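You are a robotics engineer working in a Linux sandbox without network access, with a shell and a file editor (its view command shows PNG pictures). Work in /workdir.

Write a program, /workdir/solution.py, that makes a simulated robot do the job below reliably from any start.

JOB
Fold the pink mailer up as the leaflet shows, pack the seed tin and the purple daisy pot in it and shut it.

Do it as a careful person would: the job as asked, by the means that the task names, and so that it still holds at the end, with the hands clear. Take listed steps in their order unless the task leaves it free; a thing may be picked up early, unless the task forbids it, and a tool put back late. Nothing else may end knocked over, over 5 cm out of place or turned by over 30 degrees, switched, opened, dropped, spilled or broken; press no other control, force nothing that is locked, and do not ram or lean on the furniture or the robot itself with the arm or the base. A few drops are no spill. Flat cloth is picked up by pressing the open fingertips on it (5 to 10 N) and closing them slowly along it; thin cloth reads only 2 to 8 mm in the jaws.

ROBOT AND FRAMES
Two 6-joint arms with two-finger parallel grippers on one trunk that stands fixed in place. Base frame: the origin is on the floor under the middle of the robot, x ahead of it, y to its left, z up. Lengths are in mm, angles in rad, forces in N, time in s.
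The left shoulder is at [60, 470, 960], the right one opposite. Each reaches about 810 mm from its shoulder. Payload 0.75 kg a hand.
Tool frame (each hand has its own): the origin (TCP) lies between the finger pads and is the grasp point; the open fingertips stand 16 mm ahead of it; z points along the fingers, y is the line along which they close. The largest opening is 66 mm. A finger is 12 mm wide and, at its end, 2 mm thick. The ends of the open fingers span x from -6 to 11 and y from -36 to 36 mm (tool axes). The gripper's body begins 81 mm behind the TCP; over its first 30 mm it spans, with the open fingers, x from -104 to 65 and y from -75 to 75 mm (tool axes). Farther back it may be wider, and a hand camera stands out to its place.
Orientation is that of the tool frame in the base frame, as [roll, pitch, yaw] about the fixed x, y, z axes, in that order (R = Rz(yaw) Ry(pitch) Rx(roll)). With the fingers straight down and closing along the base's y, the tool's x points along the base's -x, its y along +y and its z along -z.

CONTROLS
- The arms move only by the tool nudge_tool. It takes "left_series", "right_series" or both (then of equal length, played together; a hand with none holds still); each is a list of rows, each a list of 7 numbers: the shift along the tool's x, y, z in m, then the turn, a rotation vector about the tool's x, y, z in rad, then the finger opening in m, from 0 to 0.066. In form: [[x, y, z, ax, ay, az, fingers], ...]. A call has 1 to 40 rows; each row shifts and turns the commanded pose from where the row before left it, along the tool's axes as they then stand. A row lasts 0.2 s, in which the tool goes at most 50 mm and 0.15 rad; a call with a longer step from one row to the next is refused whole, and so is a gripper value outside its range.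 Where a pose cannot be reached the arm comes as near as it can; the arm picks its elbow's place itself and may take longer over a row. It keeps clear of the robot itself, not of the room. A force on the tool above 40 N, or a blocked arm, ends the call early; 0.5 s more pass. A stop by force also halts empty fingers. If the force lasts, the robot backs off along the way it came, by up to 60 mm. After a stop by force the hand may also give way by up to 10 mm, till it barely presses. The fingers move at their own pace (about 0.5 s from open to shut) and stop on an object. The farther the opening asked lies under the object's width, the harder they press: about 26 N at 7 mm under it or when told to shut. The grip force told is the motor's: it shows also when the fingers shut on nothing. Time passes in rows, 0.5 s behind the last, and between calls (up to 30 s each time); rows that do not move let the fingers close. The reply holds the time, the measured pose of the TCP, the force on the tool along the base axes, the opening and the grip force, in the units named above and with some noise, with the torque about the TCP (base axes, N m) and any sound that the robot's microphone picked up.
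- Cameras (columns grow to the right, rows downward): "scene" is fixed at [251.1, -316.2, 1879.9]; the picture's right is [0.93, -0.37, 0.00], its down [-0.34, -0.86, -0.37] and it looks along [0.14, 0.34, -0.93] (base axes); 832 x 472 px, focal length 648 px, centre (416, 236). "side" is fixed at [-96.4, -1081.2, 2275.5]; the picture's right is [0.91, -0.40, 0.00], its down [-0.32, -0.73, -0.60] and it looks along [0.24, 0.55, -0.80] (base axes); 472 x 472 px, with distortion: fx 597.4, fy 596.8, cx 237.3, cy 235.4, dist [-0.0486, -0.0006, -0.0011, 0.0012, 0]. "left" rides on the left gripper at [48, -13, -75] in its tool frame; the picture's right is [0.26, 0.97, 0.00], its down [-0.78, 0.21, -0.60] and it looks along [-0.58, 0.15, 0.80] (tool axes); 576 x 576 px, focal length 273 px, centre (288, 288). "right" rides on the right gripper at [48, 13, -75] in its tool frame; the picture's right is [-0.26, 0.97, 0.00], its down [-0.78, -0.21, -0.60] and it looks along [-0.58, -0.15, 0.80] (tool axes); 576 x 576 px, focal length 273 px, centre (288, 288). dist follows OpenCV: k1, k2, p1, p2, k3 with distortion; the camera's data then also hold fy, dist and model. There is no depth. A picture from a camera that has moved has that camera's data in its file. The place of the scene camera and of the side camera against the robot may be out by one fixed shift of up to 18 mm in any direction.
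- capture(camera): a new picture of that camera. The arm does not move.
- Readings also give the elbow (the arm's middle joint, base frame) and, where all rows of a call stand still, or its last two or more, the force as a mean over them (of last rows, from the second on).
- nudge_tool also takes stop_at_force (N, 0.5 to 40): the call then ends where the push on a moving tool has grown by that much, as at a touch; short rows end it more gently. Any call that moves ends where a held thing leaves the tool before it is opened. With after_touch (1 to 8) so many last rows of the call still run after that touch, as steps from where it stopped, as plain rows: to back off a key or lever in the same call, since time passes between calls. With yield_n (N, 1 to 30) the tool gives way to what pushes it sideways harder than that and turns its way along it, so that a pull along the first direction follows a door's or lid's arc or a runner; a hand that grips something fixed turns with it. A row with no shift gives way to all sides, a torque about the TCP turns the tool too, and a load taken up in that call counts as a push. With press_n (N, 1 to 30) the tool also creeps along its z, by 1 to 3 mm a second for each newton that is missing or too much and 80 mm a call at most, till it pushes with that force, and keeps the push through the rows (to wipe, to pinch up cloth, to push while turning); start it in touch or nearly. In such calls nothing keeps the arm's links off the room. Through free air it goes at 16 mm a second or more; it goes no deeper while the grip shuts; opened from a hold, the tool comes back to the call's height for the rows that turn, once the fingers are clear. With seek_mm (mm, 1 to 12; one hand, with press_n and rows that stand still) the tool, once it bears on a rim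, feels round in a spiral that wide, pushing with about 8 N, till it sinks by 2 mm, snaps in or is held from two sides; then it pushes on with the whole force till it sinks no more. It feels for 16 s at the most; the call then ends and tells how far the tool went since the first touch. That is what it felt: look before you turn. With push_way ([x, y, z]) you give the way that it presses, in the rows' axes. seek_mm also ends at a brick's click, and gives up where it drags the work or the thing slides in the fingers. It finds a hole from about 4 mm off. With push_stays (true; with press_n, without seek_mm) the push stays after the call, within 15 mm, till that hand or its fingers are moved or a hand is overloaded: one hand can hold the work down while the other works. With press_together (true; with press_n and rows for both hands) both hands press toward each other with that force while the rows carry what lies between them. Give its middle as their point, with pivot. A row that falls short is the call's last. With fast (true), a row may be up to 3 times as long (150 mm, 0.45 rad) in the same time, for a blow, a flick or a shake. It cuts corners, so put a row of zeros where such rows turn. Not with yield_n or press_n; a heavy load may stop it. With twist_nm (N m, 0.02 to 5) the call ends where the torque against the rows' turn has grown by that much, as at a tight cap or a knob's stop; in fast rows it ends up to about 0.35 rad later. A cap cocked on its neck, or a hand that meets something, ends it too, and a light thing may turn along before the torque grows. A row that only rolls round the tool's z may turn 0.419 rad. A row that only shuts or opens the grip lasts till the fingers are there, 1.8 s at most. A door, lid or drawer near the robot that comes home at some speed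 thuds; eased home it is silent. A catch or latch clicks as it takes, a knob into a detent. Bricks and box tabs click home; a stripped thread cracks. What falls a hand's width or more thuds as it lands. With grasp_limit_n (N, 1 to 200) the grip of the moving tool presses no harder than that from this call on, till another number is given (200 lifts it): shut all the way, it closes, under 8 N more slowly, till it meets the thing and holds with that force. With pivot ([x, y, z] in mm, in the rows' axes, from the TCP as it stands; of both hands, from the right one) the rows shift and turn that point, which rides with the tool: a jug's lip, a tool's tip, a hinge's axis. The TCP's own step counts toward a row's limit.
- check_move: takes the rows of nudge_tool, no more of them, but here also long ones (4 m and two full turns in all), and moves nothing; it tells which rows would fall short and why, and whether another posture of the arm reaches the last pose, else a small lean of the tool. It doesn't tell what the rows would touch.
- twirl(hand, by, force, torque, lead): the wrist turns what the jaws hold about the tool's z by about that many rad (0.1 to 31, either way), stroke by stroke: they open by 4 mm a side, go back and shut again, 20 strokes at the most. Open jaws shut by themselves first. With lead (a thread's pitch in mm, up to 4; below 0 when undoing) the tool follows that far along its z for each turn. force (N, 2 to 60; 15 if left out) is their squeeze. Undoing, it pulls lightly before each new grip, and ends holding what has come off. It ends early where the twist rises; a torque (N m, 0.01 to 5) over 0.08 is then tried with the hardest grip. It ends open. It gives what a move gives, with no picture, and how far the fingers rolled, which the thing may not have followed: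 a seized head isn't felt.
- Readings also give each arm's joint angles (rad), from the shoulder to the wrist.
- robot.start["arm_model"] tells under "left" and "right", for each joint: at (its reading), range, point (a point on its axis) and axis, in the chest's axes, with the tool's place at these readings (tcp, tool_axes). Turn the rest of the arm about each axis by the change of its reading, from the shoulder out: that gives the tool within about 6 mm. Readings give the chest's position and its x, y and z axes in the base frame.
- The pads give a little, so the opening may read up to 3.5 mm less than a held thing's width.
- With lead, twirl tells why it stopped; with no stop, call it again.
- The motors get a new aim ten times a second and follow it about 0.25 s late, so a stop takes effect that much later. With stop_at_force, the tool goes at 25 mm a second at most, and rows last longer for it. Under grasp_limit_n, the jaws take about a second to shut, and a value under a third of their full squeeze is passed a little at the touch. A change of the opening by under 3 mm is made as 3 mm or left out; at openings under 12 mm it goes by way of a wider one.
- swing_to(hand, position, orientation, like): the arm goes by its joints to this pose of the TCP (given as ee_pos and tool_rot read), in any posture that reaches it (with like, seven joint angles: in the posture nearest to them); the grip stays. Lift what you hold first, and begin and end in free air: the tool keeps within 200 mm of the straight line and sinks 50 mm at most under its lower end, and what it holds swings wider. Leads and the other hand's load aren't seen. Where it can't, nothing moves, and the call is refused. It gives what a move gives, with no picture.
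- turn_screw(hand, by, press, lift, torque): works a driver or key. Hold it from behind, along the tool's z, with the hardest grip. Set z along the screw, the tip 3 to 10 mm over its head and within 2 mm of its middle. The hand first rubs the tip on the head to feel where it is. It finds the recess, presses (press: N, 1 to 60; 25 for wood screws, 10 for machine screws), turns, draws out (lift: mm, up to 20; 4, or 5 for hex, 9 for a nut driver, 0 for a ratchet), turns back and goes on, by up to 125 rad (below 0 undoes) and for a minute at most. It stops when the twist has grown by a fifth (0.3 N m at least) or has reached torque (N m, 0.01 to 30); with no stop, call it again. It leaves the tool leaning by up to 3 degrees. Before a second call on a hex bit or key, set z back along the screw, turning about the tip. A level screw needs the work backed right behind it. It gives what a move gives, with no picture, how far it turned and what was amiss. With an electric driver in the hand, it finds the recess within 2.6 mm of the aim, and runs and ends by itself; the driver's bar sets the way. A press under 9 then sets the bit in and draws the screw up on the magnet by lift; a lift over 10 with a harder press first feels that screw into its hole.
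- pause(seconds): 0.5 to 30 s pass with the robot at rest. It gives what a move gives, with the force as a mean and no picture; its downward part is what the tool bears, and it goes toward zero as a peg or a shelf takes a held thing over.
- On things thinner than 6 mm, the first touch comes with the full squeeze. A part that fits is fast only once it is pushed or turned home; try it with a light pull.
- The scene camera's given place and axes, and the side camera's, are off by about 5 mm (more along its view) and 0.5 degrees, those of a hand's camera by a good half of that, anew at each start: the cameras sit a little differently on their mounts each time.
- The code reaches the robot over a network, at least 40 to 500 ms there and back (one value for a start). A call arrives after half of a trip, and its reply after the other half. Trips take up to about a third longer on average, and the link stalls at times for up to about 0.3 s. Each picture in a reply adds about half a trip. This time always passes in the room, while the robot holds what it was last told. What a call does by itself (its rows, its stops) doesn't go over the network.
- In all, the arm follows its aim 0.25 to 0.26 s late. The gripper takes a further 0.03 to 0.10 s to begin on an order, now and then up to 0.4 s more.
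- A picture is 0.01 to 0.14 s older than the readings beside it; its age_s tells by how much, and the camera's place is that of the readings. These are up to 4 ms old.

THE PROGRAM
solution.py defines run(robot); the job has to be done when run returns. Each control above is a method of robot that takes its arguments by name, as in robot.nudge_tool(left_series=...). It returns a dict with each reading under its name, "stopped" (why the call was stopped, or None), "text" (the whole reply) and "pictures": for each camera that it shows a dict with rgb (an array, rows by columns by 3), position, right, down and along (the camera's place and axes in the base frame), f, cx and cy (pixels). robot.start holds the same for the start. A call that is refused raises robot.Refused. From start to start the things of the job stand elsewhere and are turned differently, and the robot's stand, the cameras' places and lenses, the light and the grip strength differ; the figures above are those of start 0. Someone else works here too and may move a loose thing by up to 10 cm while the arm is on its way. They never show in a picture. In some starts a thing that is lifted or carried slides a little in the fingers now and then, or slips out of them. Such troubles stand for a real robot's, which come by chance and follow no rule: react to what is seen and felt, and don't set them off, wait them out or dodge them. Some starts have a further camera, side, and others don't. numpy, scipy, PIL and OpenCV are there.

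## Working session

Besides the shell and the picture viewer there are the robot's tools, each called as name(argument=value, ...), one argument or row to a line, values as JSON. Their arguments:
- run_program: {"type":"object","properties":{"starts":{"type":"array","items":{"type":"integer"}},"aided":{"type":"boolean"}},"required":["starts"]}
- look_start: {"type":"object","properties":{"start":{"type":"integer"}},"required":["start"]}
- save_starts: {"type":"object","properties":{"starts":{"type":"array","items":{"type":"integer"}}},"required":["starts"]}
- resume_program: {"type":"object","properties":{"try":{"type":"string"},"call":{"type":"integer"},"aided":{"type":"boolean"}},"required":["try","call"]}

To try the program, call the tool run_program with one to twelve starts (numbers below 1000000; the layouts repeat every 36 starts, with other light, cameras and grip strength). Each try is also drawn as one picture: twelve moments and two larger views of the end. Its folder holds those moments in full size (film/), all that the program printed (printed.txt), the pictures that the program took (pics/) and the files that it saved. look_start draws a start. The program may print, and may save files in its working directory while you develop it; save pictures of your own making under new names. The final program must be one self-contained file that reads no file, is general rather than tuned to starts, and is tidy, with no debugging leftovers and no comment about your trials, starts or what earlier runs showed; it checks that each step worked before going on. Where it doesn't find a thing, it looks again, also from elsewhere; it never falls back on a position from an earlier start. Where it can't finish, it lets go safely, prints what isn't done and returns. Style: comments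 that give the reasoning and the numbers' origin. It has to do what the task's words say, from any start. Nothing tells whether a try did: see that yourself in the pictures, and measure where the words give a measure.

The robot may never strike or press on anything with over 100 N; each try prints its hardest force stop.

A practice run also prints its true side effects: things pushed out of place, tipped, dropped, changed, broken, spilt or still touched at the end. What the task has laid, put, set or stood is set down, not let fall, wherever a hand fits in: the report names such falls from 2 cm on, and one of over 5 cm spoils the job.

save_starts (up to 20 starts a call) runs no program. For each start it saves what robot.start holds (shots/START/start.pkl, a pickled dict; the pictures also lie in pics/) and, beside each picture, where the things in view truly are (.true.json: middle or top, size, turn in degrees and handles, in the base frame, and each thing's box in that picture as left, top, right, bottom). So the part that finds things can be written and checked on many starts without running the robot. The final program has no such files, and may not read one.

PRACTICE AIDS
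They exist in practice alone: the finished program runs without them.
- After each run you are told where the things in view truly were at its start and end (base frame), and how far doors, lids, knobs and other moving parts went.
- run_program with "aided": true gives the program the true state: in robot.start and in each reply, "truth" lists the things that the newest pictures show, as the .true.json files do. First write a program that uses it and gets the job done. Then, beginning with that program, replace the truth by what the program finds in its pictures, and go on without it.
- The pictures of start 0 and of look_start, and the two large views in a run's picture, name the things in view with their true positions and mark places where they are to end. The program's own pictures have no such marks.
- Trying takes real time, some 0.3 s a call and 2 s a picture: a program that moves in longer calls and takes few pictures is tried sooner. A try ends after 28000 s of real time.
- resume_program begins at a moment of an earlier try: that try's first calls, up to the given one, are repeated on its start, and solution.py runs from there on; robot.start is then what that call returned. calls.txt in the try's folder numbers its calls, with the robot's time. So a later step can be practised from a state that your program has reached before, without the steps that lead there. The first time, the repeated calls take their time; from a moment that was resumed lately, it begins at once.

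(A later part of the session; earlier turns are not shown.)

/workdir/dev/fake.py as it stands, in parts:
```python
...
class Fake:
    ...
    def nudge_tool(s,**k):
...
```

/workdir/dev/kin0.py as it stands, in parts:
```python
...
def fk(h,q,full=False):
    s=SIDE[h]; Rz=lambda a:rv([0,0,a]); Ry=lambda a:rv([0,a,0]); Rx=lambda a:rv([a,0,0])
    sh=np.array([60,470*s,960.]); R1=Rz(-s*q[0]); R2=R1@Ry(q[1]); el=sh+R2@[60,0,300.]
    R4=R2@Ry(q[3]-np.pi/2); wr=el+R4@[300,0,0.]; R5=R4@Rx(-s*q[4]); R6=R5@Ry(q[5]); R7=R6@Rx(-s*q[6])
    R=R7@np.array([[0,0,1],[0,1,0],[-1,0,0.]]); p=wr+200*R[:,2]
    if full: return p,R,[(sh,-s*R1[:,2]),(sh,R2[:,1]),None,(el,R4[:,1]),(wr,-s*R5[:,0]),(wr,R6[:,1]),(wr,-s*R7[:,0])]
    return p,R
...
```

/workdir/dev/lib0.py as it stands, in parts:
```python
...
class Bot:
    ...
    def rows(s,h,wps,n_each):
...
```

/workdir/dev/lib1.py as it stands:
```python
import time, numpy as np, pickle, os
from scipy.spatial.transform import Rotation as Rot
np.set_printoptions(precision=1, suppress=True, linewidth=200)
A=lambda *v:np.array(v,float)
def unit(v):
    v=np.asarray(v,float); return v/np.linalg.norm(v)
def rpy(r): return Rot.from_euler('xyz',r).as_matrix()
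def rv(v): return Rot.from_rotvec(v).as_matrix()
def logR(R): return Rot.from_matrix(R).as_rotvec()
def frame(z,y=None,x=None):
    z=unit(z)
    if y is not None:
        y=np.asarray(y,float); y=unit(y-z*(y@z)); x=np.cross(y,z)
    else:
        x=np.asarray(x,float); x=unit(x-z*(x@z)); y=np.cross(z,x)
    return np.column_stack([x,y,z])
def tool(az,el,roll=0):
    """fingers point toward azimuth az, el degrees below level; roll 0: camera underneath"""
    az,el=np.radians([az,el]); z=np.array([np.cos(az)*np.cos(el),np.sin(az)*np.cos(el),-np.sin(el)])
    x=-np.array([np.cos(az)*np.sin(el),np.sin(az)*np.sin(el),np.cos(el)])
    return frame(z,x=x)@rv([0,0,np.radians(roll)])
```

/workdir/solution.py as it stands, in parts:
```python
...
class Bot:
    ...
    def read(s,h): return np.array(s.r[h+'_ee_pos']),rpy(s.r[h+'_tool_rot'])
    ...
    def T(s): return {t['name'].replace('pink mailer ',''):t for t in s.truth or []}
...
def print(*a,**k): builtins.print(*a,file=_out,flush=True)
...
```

View /workdir/tmp/a.png

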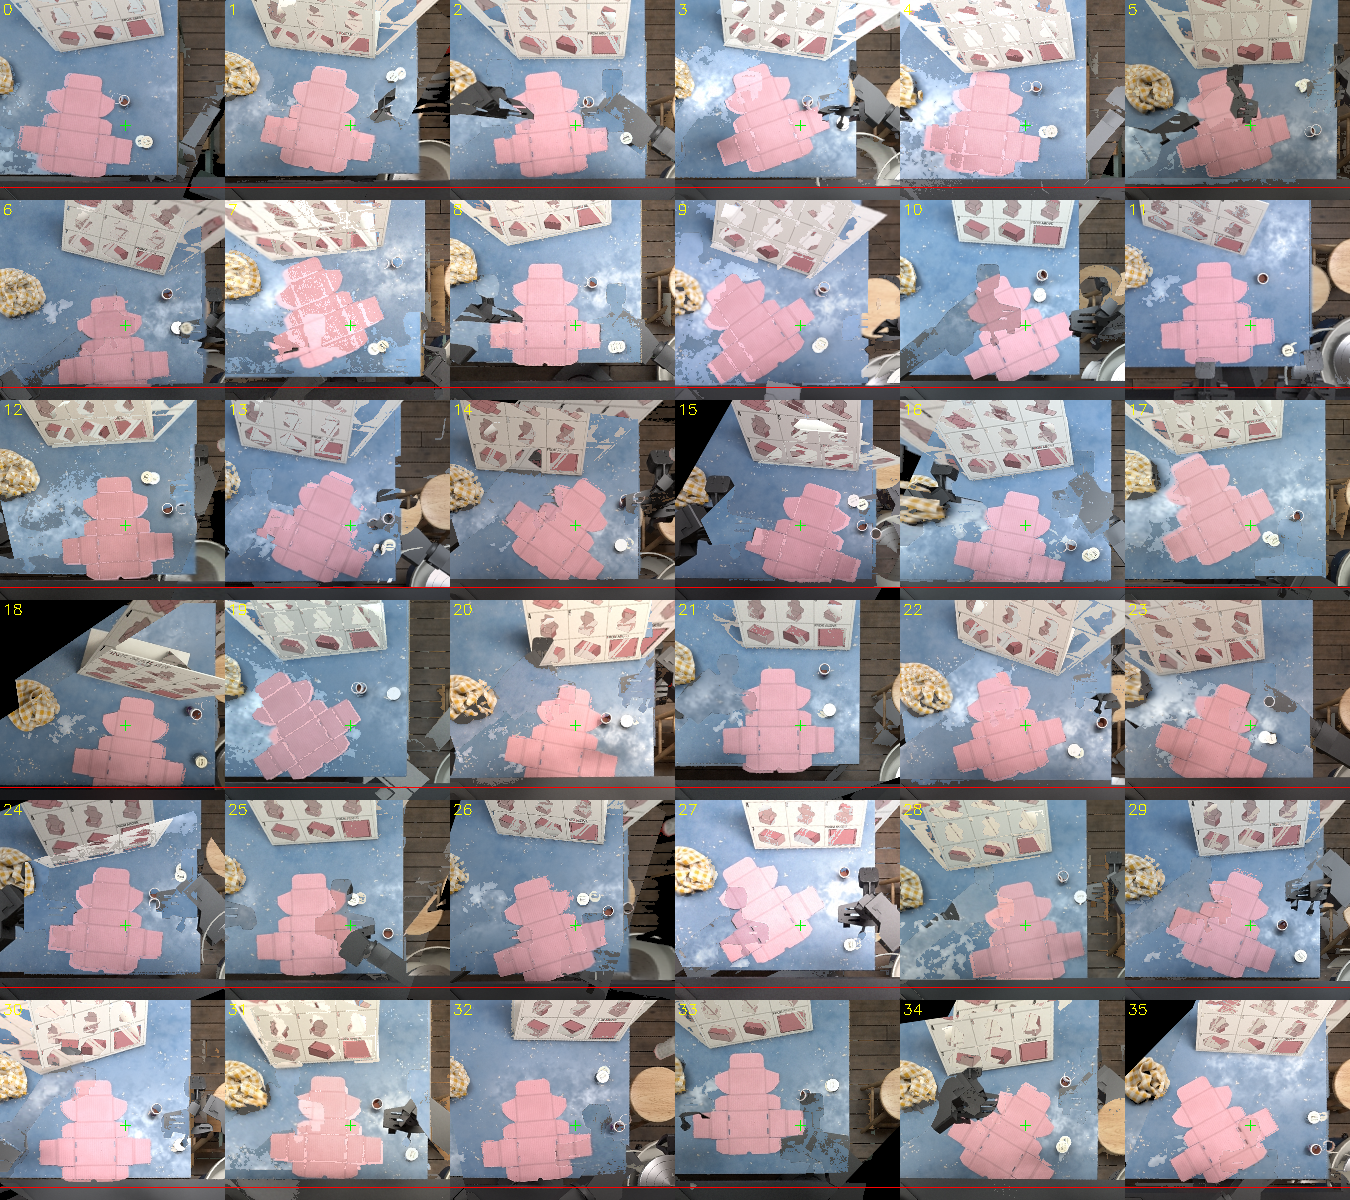

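```bash
cd /workdir; cat > dev/a_kin.py <<'E'
import cv2
import numpy as np
from scipy.spatial.transform import Rotation

SIDE = {'left': 1, 'right': -1}
OTHER = {'left': 'right', 'right': 'left'}
TABLE = 740.0


def vec(*v):
    return np.array(v, float)


def unit(v):
    return np.asarray(v, float) / np.linalg.norm(v)


def turn(v):
    """Rotation matrix of a rotation vector."""
    return cv2.Rodrigues(np.asarray(v, float))[0]


def turn_of(R):
    return Rotation.from_matrix(R).as_rotvec()


def yawed(a):
    return turn((0, 0, a))


def pointing(azimuth, dip, roll=0.0):
    """Tool axes for fingers that point along a compass direction, `dip` degrees
    below level. At roll 0 the jaws close level and the hand camera is underneath."""
    return yawed(np.radians(azimuth)) @ turn((0, np.radians(90 + dip), 0)) @ yawed(np.radians(roll))


UPPER_ARM, FOREARM, HAND = vec(60, 0, 300), 300.0, 200.0
JOINT_RANGE = np.array([[-3.054, 3.054], [-1.815, 1.221], [0.035, 3.106],
                        [-3.054, 3.054], [-1.832, 2.199], [-3.054, 3.054]])
WRIST_TO_TOOL = np.array([[0, 0, 1], [0, 1, 0], [-1, 0, 0.]])


def shoulder(hand):
    return vec(60, 470 * SIDE[hand], 960)


def chain(hand, q):
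    """TCP, tool axes, and a point on and the direction of each joint's axis."""
    s = SIDE[hand]
    R1 = yawed(-s * q[0])
    R2 = R1 @ turn((0, q[1], 0))
    R3 = R2 @ turn((0, q[2] - np.pi / 2, 0))
    R4 = R3 @ turn((-s * q[3], 0, 0))
    R5 = R4 @ turn((0, q[4], 0))
    R = R5 @ turn((-s * q[5], 0, 0)) @ WRIST_TO_TOOL
    base = shoulder(hand)
    elbow = base + R2 @ UPPER_ARM
    wrist = elbow + FOREARM * R3[:, 0]
    points = np.array([base, base, elbow, wrist, wrist, wrist])
    axes = np.array([-s * R1[:, 2], R2[:, 1], R3[:, 1], -s * R4[:, 0], R5[:, 1], -s * R[:, 2]])
    return wrist + HAND * R[:, 2], R, points, axes


def forward(hand, q):
    return chain(hand, q)[:2]


def postures(hand, p, R):
    """Both wrist postures that put the TCP at this pose; none if it is too far."""
    s = SIDE[hand]
    d = p - HAND * R[:, 2] - shoulder(hand)
    far, upper = np.linalg.norm(d), np.linalg.norm(UPPER_ARM)
    if far > upper + FOREARM - 0.01:
        return []
    bend = np.arctan2(UPPER_ARM[0], UPPER_ARM[2])
    q0 = -s * np.arctan2(d[1], d[0])
    q1 = (np.pi / 2 - np.arctan2(d[2], np.hypot(d[0], d[1])) - bend
          - np.arccos((upper ** 2 + far ** 2 - FOREARM ** 2) / (2 * upper * far)))
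    q2 = np.pi + bend - np.arccos((upper ** 2 + FOREARM ** 2 - far ** 2) / (2 * upper * FOREARM))
    M = (yawed(-s * q0) @ turn((0, q1 + q2 - np.pi / 2, 0))).T @ R @ WRIST_TO_TOOL.T
    a, b, c = np.arctan2(M[1, 0], -M[2, 0]), np.arccos(np.clip(M[0, 0], -1, 1)), np.arctan2(M[0, 1], M[0, 2])
    return [vec(q0, q1, q2, wrap(-s * (a + k)), b * sign, wrap(-s * (c + k))) for k, sign in ((0, 1), (np.pi, -1))]


def wrap(a):
    return (a + np.pi) % (2 * np.pi) - np.pi


def nearest_posture(hand, p, R, near):
    """The posture for this pose that the arm comes to from `near` without a jump."""
    options = [near + wrap(q - near) for q in postures(hand, p, R)]
    return min(options, key=lambda q: abs(q - near).sum()) if options else None


def in_range(q, margin=0.0):
    return bool((q > JOINT_RANGE[:, 0] + margin).all() and (q < JOINT_RANGE[:, 1] - margin).all())
E
python3 - <<'E'
exec(open('/workdir/dev/lib1.py').read()+open('/workdir/dev/kin0.py').read()+open('/workdir/dev/a_kin.py').read())
rng=np.random.default_rng(0); np.set_printoptions(precision=4)
for h in SIDE:
    q=rng.uniform(.1,1,6); p,R=forward(h,q); p2,R2=fk(h,np.insert(q,2,0)); print(abs(p-p2).max(),abs(R-R2).max(),q,postures(h,p,R))
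print(abs(pointing(-50,40,30)-tool(-50,40,30)).max())
E
cat > dev/e9.py <<'E'
import pickle
def run(robot):
    rng=np.random.default_rng(1); D=[]; out=open('out.txt','w'); cmd={}; qc={}
    for h,s in SIDE.items():
        p,R=vec(330,200*s,930),pointing(-60*s,85,0); r=robot.swing_to(hand=h,position=list(p),orientation=list(Rotation.from_matrix(R).as_euler('xyz')))
        print(r['text'],file=out); cmd[h]=(p,R); qc[h]=nearest_posture(h,p,R,np.delete(r[h+'_joint angles'],2))
    def go(Q,hold=0):
        n=int(max(abs((Q[h]-qc[h])*[1.5,1.5,1.5,1,1,1]).max() for h in SIDE)/.06)+1; rows={}
        for h in SIDE:
            rows[h]=[]
            for k in range(1,n+1):
                p,R=forward(h,qc[h]+(Q[h]-qc[h])*k/n); pc,Rc=cmd[h]; rows[h].append([float(x) for x in(*(Rc.T@(p-pc)/1000),*turn_of(Rc.T@R),0)]); cmd[h]=(p,R)
        for i in range(0,n,40): r=robot.nudge_tool(**{h+'_series':rows[h][i:i+40] for h in SIDE})
        if r['stopped'] or 'short' in r['text']: print(r['text'],file=out)
        D.append({h:(Q[h],(Q[h]-qc[h])/n,np.delete(r[h+'_joint angles'],2),r[h+'_ee_pos'],r[h+'_tool_rot'],r[h+'_contact_force'],r[h+'_torque']) for h in SIDE}); qc.update(Q)
    for (x,y,z,az,el,ro) in [(330,200,900,-60,85,0),(450,130,890,-90,50,0),(300,300,890,-70,85,-60),(400,130,890,-90,72,-90),(360,110,900,-90,85,90),(450,250,900,-110,50,0)]:
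        Q0={h:nearest_posture(h,vec(x,s*y,z),pointing(s*az,el,s*ro),qc[h]) for h,s in SIDE.items()}
        for i in range(9): go({h:Q0[h]+rng.choice([-1,1],6)*rng.uniform(.01,.05,6)*[1,1,1,2,2,2] for h in SIDE})
    pickle.dump(D,open('log.pkl','wb'))
E
cat dev/a_kin.py dev/e9.py > solution.py
```

```text
2.2737367544323206e-13 2.220446049250313e-16 [0.6733 0.3428 0.1369 0.1149 0.8319 0.9215] [array([0.6733, 0.2829, 0.2579, 0.1219, 0.7713, 0.9114]), array([ 0.6733,  0.2829,  0.2579, -3.0197, -0.7713, -2.2302])]
1.1368683772161603e-13 2.220446049250313e-16 [0.646  0.7565 0.5893 0.9416 0.8343 0.1025] [array([0.646 , 0.7565, 0.5893, 0.9416, 0.8343, 0.1025]), array([ 0.646 ,  0.7565,  0.5893, -2.2   , -0.8343, -3.0391])]
4.440892098500626e-16
```

run_program(
  starts=[21,2],
  aided=true,
)

```text
start 21: the program ran to its end; ended at 113 s after 57 calls; force stops 0; side effects: none; picture: runs/016_start21/film.png
truly, at the start (base frame, mm): pink mailer middle [344.0, 71.0, 741.0], turned -89.0 degrees; seed tin middle [460.0, -129.0, 749.0], turned 55.0 degrees; pink mailer inside top [348.0, 71.0, 743.0], turned -89.0 degrees; purple daisy pot middle [611.0, -109.0, 758.0], turned -142.0 degrees; pink mailer left back ear middle [427.0, 176.0, 741.0], turned to 0.0 degrees (shut 90.0, open 0.0); pink mailer left outer wall middle [342.0, 187.0, 741.0], turned to -0.0 degrees (shut 90.0, open 0.0); pink mailer left wall top middle [341.0, 223.0, 741.0], turned to 0.0 degrees (shut 90.0, open 0.0); pink mailer back wall middle [430.0, 73.0, 741.0], turned to -0.0 degrees (shut 90.0, open 0.0); pink mailer left inner wall middle [341.0, 258.0, 741.0], turned to 0.0 degrees (shut 90.0, open 0.0); pink mailer left front ear middle [257.0, 174.0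, 741.0], turned to -0.0 degrees (shut 90.0, open 0.0); pink mailer left lid wing middle [514.0, 170.0, 741.0], turned to 0.0 degrees (shut 90.0, open 0.0); pink mailer front wall middle [258.0, 70.0, 741.0], turned to -0.0 degrees (shut 90.0, open 0.0); pink mailer lid middle [515.0, 74.0, 741.0], turned to -0.0 degrees (shut 90.0, open 0.0); pink mailer right back ear middle [430.0, -31.0, 741.0], turned to 0.0 degrees (shut 90.0, open 0.0); pink mailer right outer wall middle [345.0, -45.0, 741.0], turned to -0.0 degrees (shut 90.0, open 0.0); pink mailer right lid wing middle [517.0, -22.0, 741.0], turned to 0.0 degrees (shut 90.0, open 0.0)
truly, at the end (base frame, mm): pink mailer middle [344.0, 71.0, 741.0], turned -89.0 degrees; seed tin middle [460.0, -129.0, 749.0], turned 55.0 degrees; pink mailer inside top [348.0, 71.0, 743.0], turned -89.0 degrees; purple daisy pot middle [611.0, -109.0, 758.0], turned -142.0 degrees; pink mailer left back ear middle [427.0, 176.0, 741.0], turned to 0.0 degrees (shut 90.0, open 0.0); pink mailer left wall top middle [341.0, 223.0, 741.0], turned to 0.0 degrees (shut 90.0, open 0.0); pink mailer left inner wall middle [341.0, 258.0, 741.0], turned to 0.0 degrees (shut 90.0, open 0.0); pink mailer left outer wall middle [342.0, 187.0, 741.0], turned to -0.0 degrees (shut 90.0, open 0.0); pink mailer left lid wing middle [514.0, 170.0, 741.0], turned to 0.0 degrees (shut 90.0, open 0.0); pink mailer back wall middle [430.0, 73.0, 741.0], turned to -0.0 degrees (shut 90.0, open 0.0); pink mailer right inner wall middle [347.0, -116.0, 741.0], turned to 0.0 degrees (shut 90.0, open 0.0); pink mailer left front ear middle [257.0, 174.0, 741.0], turned to -0.0 degrees (shut 90.0, open 0.0); pink mailer lid middle [515.0, 74.0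, 741.0], turned to -0.0 degrees (shut 90.0, open 0.0); pink mailer right wall top middle [346.0, -80.0, 741.0], turned to 0.0 degrees (shut 90.0, open 0.0); pink mailer right back ear middle [430.0, -31.0, 741.0], turned to 0.0 degrees (shut 90.0, open 0.0); pink mailer tuck flap middle [596.0, 75.0, 741.0], turned to -0.0 degrees (shut 90.0, open 0.0)
truly, parts that move: pink mailer left back ear turns from 90 (shut) to 0 (open) degrees: 0 at the start, 0 to 0 on the way, 0 at the end; pink mailer left outer wall turns from 90 (shut) to 0 (open) degrees: -0 at the start, -0 to -0 on the way, -0 at the end; pink mailer left wall top turns from 90 (shut) to 0 (open) degrees: 0 at the start, 0 to 0 on the way, 0 at the end; pink mailer back wall turns from 90 (shut) to 0 (open) degrees: -0 at the start, -0 to -0 on the way, -0 at the end; pink mailer left inner wall turns from 90 (shut) to 0 (open) degrees: 0 at the start, 0 to 0 on the way, 0 at the end; pink mailer left front ear turns from 90 (shut) to 0 (open) degrees: -0 at the start, -0 to -0 on the way, -0 at the end; pink mailer left lid wing turns from 90 (shut) to 0 (open) degrees: 0 at the start, 0 to 0 on the way, 0 at the end; pink mailer front wall turns from 90 (shut) to 0 (open) degrees: -0 at the start, -0 to -0 on the way, -0 at the end

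start 2: the program ran to its end; ended at 97 s after 57 calls; force stops 0; side effects: none; picture: runs/016_start2/film.png
truly, at the start (base frame, mm): pink mailer middle [312.0, 73.0, 741.0], turned -83.0 degrees; seed tin middle [339.0, -230.0, 749.0], turned 110.0 degrees; pink mailer inside top [316.0, 73.0, 743.0], turned -83.0 degrees; purple daisy pot middle [468.0, -77.0, 758.0], turned -42.0 degrees; pink mailer right inner wall middle [335.0, -113.0, 741.0], turned to 0.0 degrees (shut 90.0, open 0.0); pink mailer right wall top middle [330.0, -78.0, 741.0], turned to 0.0 degrees (shut 90.0, open 0.0); pink mailer right outer wall middle [326.0, -42.0, 741.0], turned to -0.0 degrees (shut 90.0, open 0.0); pink mailer right front ear middle [240.0, -40.0, 741.0], turned to -0.0 degrees (shut 90.0, open 0.0); pink mailer left outer wall middle [298.0, 188.0, 741.0], turned to -0.0 degrees (shut 90.0, open 0.0); pink mailer left back ear middle [384.0, 186.0, 741.0], turned to 0.0 degrees (shut 90.0, open 0.0); pink mailer back wall middle [398.0, 83.0, 741.0], turned to -0.0 degrees (shut 90.0, open 0.0); pink mailer right back ear middle [409.0, -20.0, 741.0], turned to 0.0 degrees (shut 90.0, open 0.0); pink mailer left wall top middle [294.0, 224.0, 741.0], turned to 0.0 degrees (shut 90.0, open 0.0); pink mailer left front ear middle [215.0, 166.0, 741.0], turned to -0.0 degrees (shut 90.0, open 0.0); pink mailer front wall middle [227.0, 63.0, 741.0], turned to 0.0 degrees (shut 90.0, open 0.0); pink mailer left inner wall middle [290.0, 259.0, 741.0], turned to 0.0 degrees (shut 90.0, open 0.0)
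truly, at the end (base frame, mm): pink mailer middle [312.0, 73.0, 741.0], turned -83.0 degrees; seed tin middle [339.0, -230.0, 749.0], turned 110.0 degrees; pink mailer inside top [316.0, 73.0, 743.0], turned -83.0 degrees; purple daisy pot middle [468.0, -77.0, 758.0], turned -42.0 degrees; pink mailer left back ear middle [384.0, 186.0, 741.0], turned to 0.0 degrees (shut 90.0, open 0.0); pink mailer left lid wing middle [471.0, 189.0, 741.0], turned to 0.0 degrees (shut 90.0, open 0.0); pink mailer left wall top middle [294.0, 224.0, 741.0], turned to 0.0 degrees (shut 90.0, open 0.0); pink mailer left outer wall middle [298.0, 188.0, 741.0], turned to -0.0 degrees (shut 90.0, open 0.0); pink mailer left inner wall middle [290.0, 259.0, 741.0], turned to 0.0 degrees (shut 90.0, open 0.0); pink mailer back wall middle [398.0, 83.0, 741.0], turned to -0.0 degrees (shut 90.0, open 0.0); pink mailer lid middle [482.0, 93.0, 741.0], turned to -0.0 degrees (shut 90.0, open 0.0); pink mailer tuck flap middle [563.0, 103.0, 741.0], turned to -0.0 degrees (shut 90.0, open 0.0); pink mailer right inner wall middle [335.0, -113.0, 741.0], turned to 0.0 degrees (shut 90.0, open 0.0); pink mailer left front ear middle [215.0, 166.0, 741.0], turned to -0.0 degrees (shut 90.0, open 0.0); pink mailer right wall top middle [330.0, -78.0, 741.0], turned to 0.0 degrees (shut 90.0, open 0.0); tea towel middle [533.0, 446.0, 758.0], its own corners [[526.0, 459.0, 741.0], [480.0, 354.0, 745.0], [489.0, 361.0, 754.0], [641.0, 522.0, 741.0]], 30% lying open
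truly, parts that move: pink mailer right inner wall turns from 90 (shut) to 0 (open) degrees: 0 at the start, 0 to 0 on the way, 0 at the end; pink mailer right wall top turns from 90 (shut) to 0 (open) degrees: 0 at the start, 0 to 0 on the way, 0 at the end; pink mailer right outer wall turns from 90 (shut) to 0 (open) degrees: -0 at the start, -0 to -0 on the way, -0 at the end; pink mailer right front ear turns from 90 (shut) to 0 (open) degrees: -0 at the start, -0 to -0 on the way, -0 at the end; pink mailer left outer wall turns from 90 (shut) to 0 (open) degrees: -0 at the start, -0 to -0 on the way, -0 at the end; pink mailer left back ear turns from 90 (shut) to 0 (open) degrees: 0 at the start, 0 to 0 on the way, 0 at the end; pink mailer back wall turns from 90 (shut) to 0 (open) degrees: -0 at the start, -0 to -0 on the way, -0 at the end; pink mailer right back ear turns from 90 (shut) to 0 (open) degrees: 0 at the start, 0 to 0 on the way, 0 at the end
```

```bash
cd /workdir; cat runs/016_start21/out.txt | cut -c1-200 | head -30
```

```text
time: 1.7
left_ee_pos: [329.8, 201.5, 920.4]
left_tool_rot: [-3.135, 0.06, 2.103]
left_contact_force: [4.8, -4.6, -0.2]
left_torque: [-0.02, 0.05, -0.01]
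left_width: 66.1
left_gripper_force: 0.0
left_joint angles: [0.771, 0.134, 0.0, 1.883, 0.024, 1.07, -0.279]
left_elbow: [131.0, 401.0, 1248.9]
right_ee_pos: [322.9, -719.9, 1032.1]
right_tool_rot: [3.123, -0.021, 3.14]
right_contact_force: [0.1, 0.0, -0.1]
right_torque: [0.07, 0.04, -0.01]
right_width: 66.1
right_gripper_force: 0.1
right_joint angles: [-0.761, 0.033, 0.0, 1.627, -0.002, 1.511, -0.759]
right_elbow: [110.1, -518.1, 1258.0]
chest position: [-0.2, -0.0, 960.1]
chest axes: [[1.0, 0.0, 0.0], [0.0, 1.0, 0.0], [0.0, 0.0, 1.0]]
time: 4.5
left_ee_pos: [329.1, 201.3, 920.4]
left_tool_rot: [-3.137, 0.059, 2.098]
left_contact_force: [4.3, -3.1, -0.4]
left_torque: [-0.06, 0.02, 0.03]
left_width: 66.1
left_gripper_force: 0.0
left_joint angles: [0.773, 0.133, 0.0, 1.885, 0.024, 1.07, -0.283]
left_elbow: [131.0, 401.0, 1248.9]
right_ee_pos: [330.9, -200.9, 928.6]
right_tool_rot: [3.14, 0.08, -2.091]
```

```bash
cd /workdir; grep -c . runs/016_start21/out.txt; grep -i "short\|stop" runs/016_start*/out.txt | cut -c1-200; cat > tmp/t.py <<'E'
exec(open('dev/a_kin.py').read()); import pickle
np.set_printoptions(precision=1,suppress=True,linewidth=200)
for run in('016_start21','016_start2'):
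    D=pickle.load(open(f'runs/{run}/log.pkl','rb'))
    for h in SIDE:
        print(run,h)
        E=np.array([d[h][0]-d[h][2] for d in D])*1000; V=np.array([d[h][1] for d in D]); S=np.sign(V)
        dq=np.vstack([np.ones(6),np.diff([d[h][0] for d in D],axis=0)])
        T=[]
        for d in D:
            p,R,P,Ax=chain(h,d[h][0]); ms=[((P[0]+P[2])/2,.8,1),((P[2]+P[3])/2,.7,2),(P[3]+90*R[:,2],1.0,5)]
            T.append([sum(m*9.81*np.cross((x-P[j])/1000,[0,0,-1])@Ax[j] for x,m,last in ms if last>=j) for j in range(6)])
        T=np.array(T)
        for j in range(6):
            ok=abs(dq[:,j])>[.012,.04,.03,.015,.015,.015][j]; o=[]
            for M in(np.c_[np.ones(len(D)),S[:,j]],np.c_[np.ones(len(D)),S[:,j],T[:,j],S[:,j]*abs(T[:,j])]):
                c=np.linalg.lstsq(M[ok],E[ok,j],rcond=None)[0]; o+=[c,round((E[ok,j]-M[ok]@c).std(),2)]
            print(j,ok.sum(),*o,'T',T[:,j].min().round(1),T[:,j].max().round(1))
E
python3 tmp/t.py
```

```text
38
016_start21 left
0 45 [-1.   2.3] 3.21 [-1.   2.3  0.   0. ] 3.21 T 0.0 0.0
1 30 [-17.   13.1] 5.04 [ 1.7  2.  -2.8  1.7] 3.2 T 3.8 7.7
2 32 [-8.   7.7] 5.11 [ 0.  -1.5 -2.2  2.5] 5.08 T 2.9 4.0
3 40 [2.3 3.8] 3.49 [ 0.6  3.  -8.8  1.7] 3.03 T -0.6 0.0
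4 47 [1.3 4.4] 4.7 [  1.2   5.4 -10.8 -11.2] 4.39 T -0.4 0.3
5 39 [-1.  3.] 5.4 [-1.  3. -0.  0.] 5.4 T -0.0 0.0
016_start21 right
0 38 [-1.2  3.2] 2.96 [-1.2  3.2  0.   0. ] 2.96 T 0.0 0.0
1 30 [-18.1  12.6] 4.84 [-4.8  1.6 -2.1  1.8] 3.23 T 3.7 7.7
2 23 [-4.8  8.8] 4.15 [ 35.   -2.8 -11.3   3.1] 3.58 T 3.0 4.0
3 41 [2.2 4. ] 2.98 [ 0.7  3.3 -7.7  1.4] 2.64 T -0.5 0.0
4 44 [0.8 3.8] 3.71 [  0.9   4.1 -14.   -7.5] 3.37 T -0.3 0.2
5 45 [-0.8  2.9] 4.42 [-0.8  2.9  0.  -0. ] 4.42 T -0.0 0.0
016_start2 left
0 45 [-0.6  2.4] 2.17 [-0.6  2.4  0.   0. ] 2.17 T 0.0 0.0
1 30 [-15.7  12.9] 3.87 [-1.   3.6 -2.2  1.4] 2.28 T 3.8 7.7
2 32 [-8.9  8.7] 3.47 [-12.1  10.9   0.9  -0.6] 3.47 T 2.9 4.0
3 40 [2.3 4.1] 3.12 [ 0.8  2.7 -6.8  5.1] 2.62 T -0.6 0.0
4 47 [2.  3.8] 3.85 [ 2.   3.8 -8.3 -2.6] 3.65 T -0.4 0.3
5 39 [-1.4  2.8] 3.65 [-1.4  2.8 -0.  -0. ] 3.65 T -0.0 0.0
016_start2 right
0 38 [-0.4  2. ] 2.32 [-0.4  2.   0.   0. ] 2.32 T 0.0 0.0
1 30 [-19.1  12.3] 5.11 [-11.1   0.3  -1.3   1.9] 4.14 T 3.7 7.7
2 23 [-6.  6.] 2.93 [-19.8  23.    3.8  -4.8] 2.77 T 3.0 4.0
3 41 [2.6 3.5] 3.42 [  0.5   3.1 -11.7  -1. ] 2.77 T -0.5 0.0
4 44 [1.3 4.8] 3.19 [ 1.4  3.3 -4.6 12.9] 2.9 T -0.3 0.2
5 45 [-1.3  4.1] 4.02 [-1.3  4.1 -0.  -0. ] 4.02 T -0.0 0.0
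```

```bash
cd /workdir; cat > tmp/t.py <<'E'
exec(open('dev/a_kin.py').read()); import pickle
np.set_printoptions(precision=0,suppress=True,linewidth=200)
D=pickle.load(open(f'runs/016_start2/log.pkl','rb')); h='left'
dq=np.vstack([np.ones(6),np.diff([d[h][0] for d in D],axis=0)])
for d,s in list(zip(D,dq))[:28]:
    d=d[h]; q2=nearest_posture(h,np.array(d[3]),Rotation.from_euler('xyz',d[4]).as_matrix(),d[2])
    f=lambda v:' '.join(f'{x:5.0f}' for x in v)
    print(f(s*1000),'|',f((d[0]-d[2])*1000),'|',f((d[0]-q2)*1000),'|',f(d[0]*100))
E
python3 tmp/t.py
```

```text
 1000  1000  1000  1000  1000  1000 |    -3    -5     5     5    -6    -4 |    -4    -2     3     5    -6    -5 |    73    17   196    11    92   -35
   69   -52    22  -183   -25   127 |     2   -27     6    -3    -7     3 |     2   -24     3    -5    -7     3 |    79    12   199    -7    89   -23
  -34    -6    -5   164   119  -150 |    -5   -28    -1     7     3    -3 |    -4   -27    -2     6     4    -3 |    76    11   198    10   101   -38
  -32    -9   -73  -109   -61   159 |    -1   -28   -13    -6    -6     5 |    -2   -26   -14    -7    -7     5 |    73    11   191    -1    95   -22
   33    82    76   -44   111     1 |     6    -3    -2     0     8     3 |     5    -1    -2     0     7     3 |    76    19   198    -6   106   -22
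    1   -16   -20    58   -20  -123 |     4   -21   -12     2    -4    -5 |     3   -19   -13     1    -4    -6 |    76    17   196     0   104   -34
   23    -0   -67   -47  -101     0 |     1   -19   -21    -2     0    -4 |     2   -18   -22    -5    -0    -3 |    79    17   190    -5    94   -34
  -35   -43     7   -22   -52   -33 |    -2   -24   -10    -3    -7     2 |    -2   -22   -14    -3    -6     2 |    75    13   190    -7    89   -37
   63    54    17   195   134    40 |     1    -4     4     4     1     0 |     1     0     1     4     2     2 |    81    18   192    13   102   -33
 -339   311  -216   766   -77 -1194 |    -2    -2   -17     7     3    -5 |    -2     1   -18     8     3    -5 |    47    49   171    89    94  -153
   69   -15   -25  -136   -58  -169 |     0   -17   -13     0    -2   -10 |     2   -16   -14     0    -3    -9 |    54    48   168    76    89  -170
  -21   -52   -56    11  -120   156 |    -3   -36   -13     6    -6     2 |    -3   -34   -16     6    -6     0 |    52    42   162    77    77  -154
    7    25    82    57    18   -37 |    -1   -11     6     9     7    -7 |     0    -9     3     5     6    -5 |    53    45   171    82    78  -158
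  -77    64   -59    62    12    -4 |    -3    -6   -20     2     6     5 |    -1    -4   -21     1     6     5 |    45    51   165    89    80  -158
   18   -58    24     8    -4   -85 |     3   -34     2     3     0    -2 |     3   -31    -2     2     1    -2 |    47    46   167    89    79  -166
   70   -16   -27  -131   -17    28 |     1   -31   -20    -6     1     5 |     2   -29   -22    -7     2     6 |    54    44   165    76    78  -164
  -56    39    62   166   166   -19 |    -6    -1     2    13     6    -7 |    -6     0     0    13     6    -6 |    49    48   171    93    94  -166
   -1    13   -81  -141   -56   100 |     2    -5   -13    -5    -7     8 |     2    -5   -14    -5    -7     8 |    48    49   163    79    89  -156
   84  -584   632  -761   -71  2005 |     2   -19     0    -0    -0    -2 |     3   -16    -2    -1     0    -0 |    57    -9   226     3    81    45
  -19   -16    45     5   -16  -127 |    -7   -20     1     3    -4   -12 |    -6   -18    -0     3    -4   -13 |    55   -11   230     3    80    32
   73    76     5     4    27    97 |     7    -2     1    -0     1     6 |     7     1    -1     1     1     5 |    62    -3   231     3    83    42
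  -90    -4    13    69   114  -106 |    -6    -6    -0     5     7    -5 |    -7    -4    -3     6     7    -6 |    53    -4   232    10    94    31
   26     5   -98  -107  -100   -26 |     2    -2   -20    -1     1    -5 |     3    -0   -21    -2    -0    -3 |    56    -3   222    -0    84    29
   61   -93    60    -3    97   130 |     2   -19     2     3     2    -1 |     1   -17     0     6     2    -3 |    62   -12   228    -1    94    42
  -72    -0   -30   103  -107   -22 |    -5   -18   -17     7     0    -7 |    -5   -16   -18     7    -1    -9 |    55   -12   225    10    83    40
   -8    22    -7    36   -43   -51 |    -4    -3   -13     5    -5    -6 |    -4    -1   -15     5    -7    -9 |    54   -10   225    13    79    34
   61    58    67    27   187   112 |     2     3    -0    -0     3     0 |     2     4    -2     0     3    -0 |    60    -4   231    16    97    46
   53   415  -630   108    20   -14 |     3    -7   -19     3     4     1 |     3    -5   -20     4     3     2 |    65    37   168    27    99    44
```

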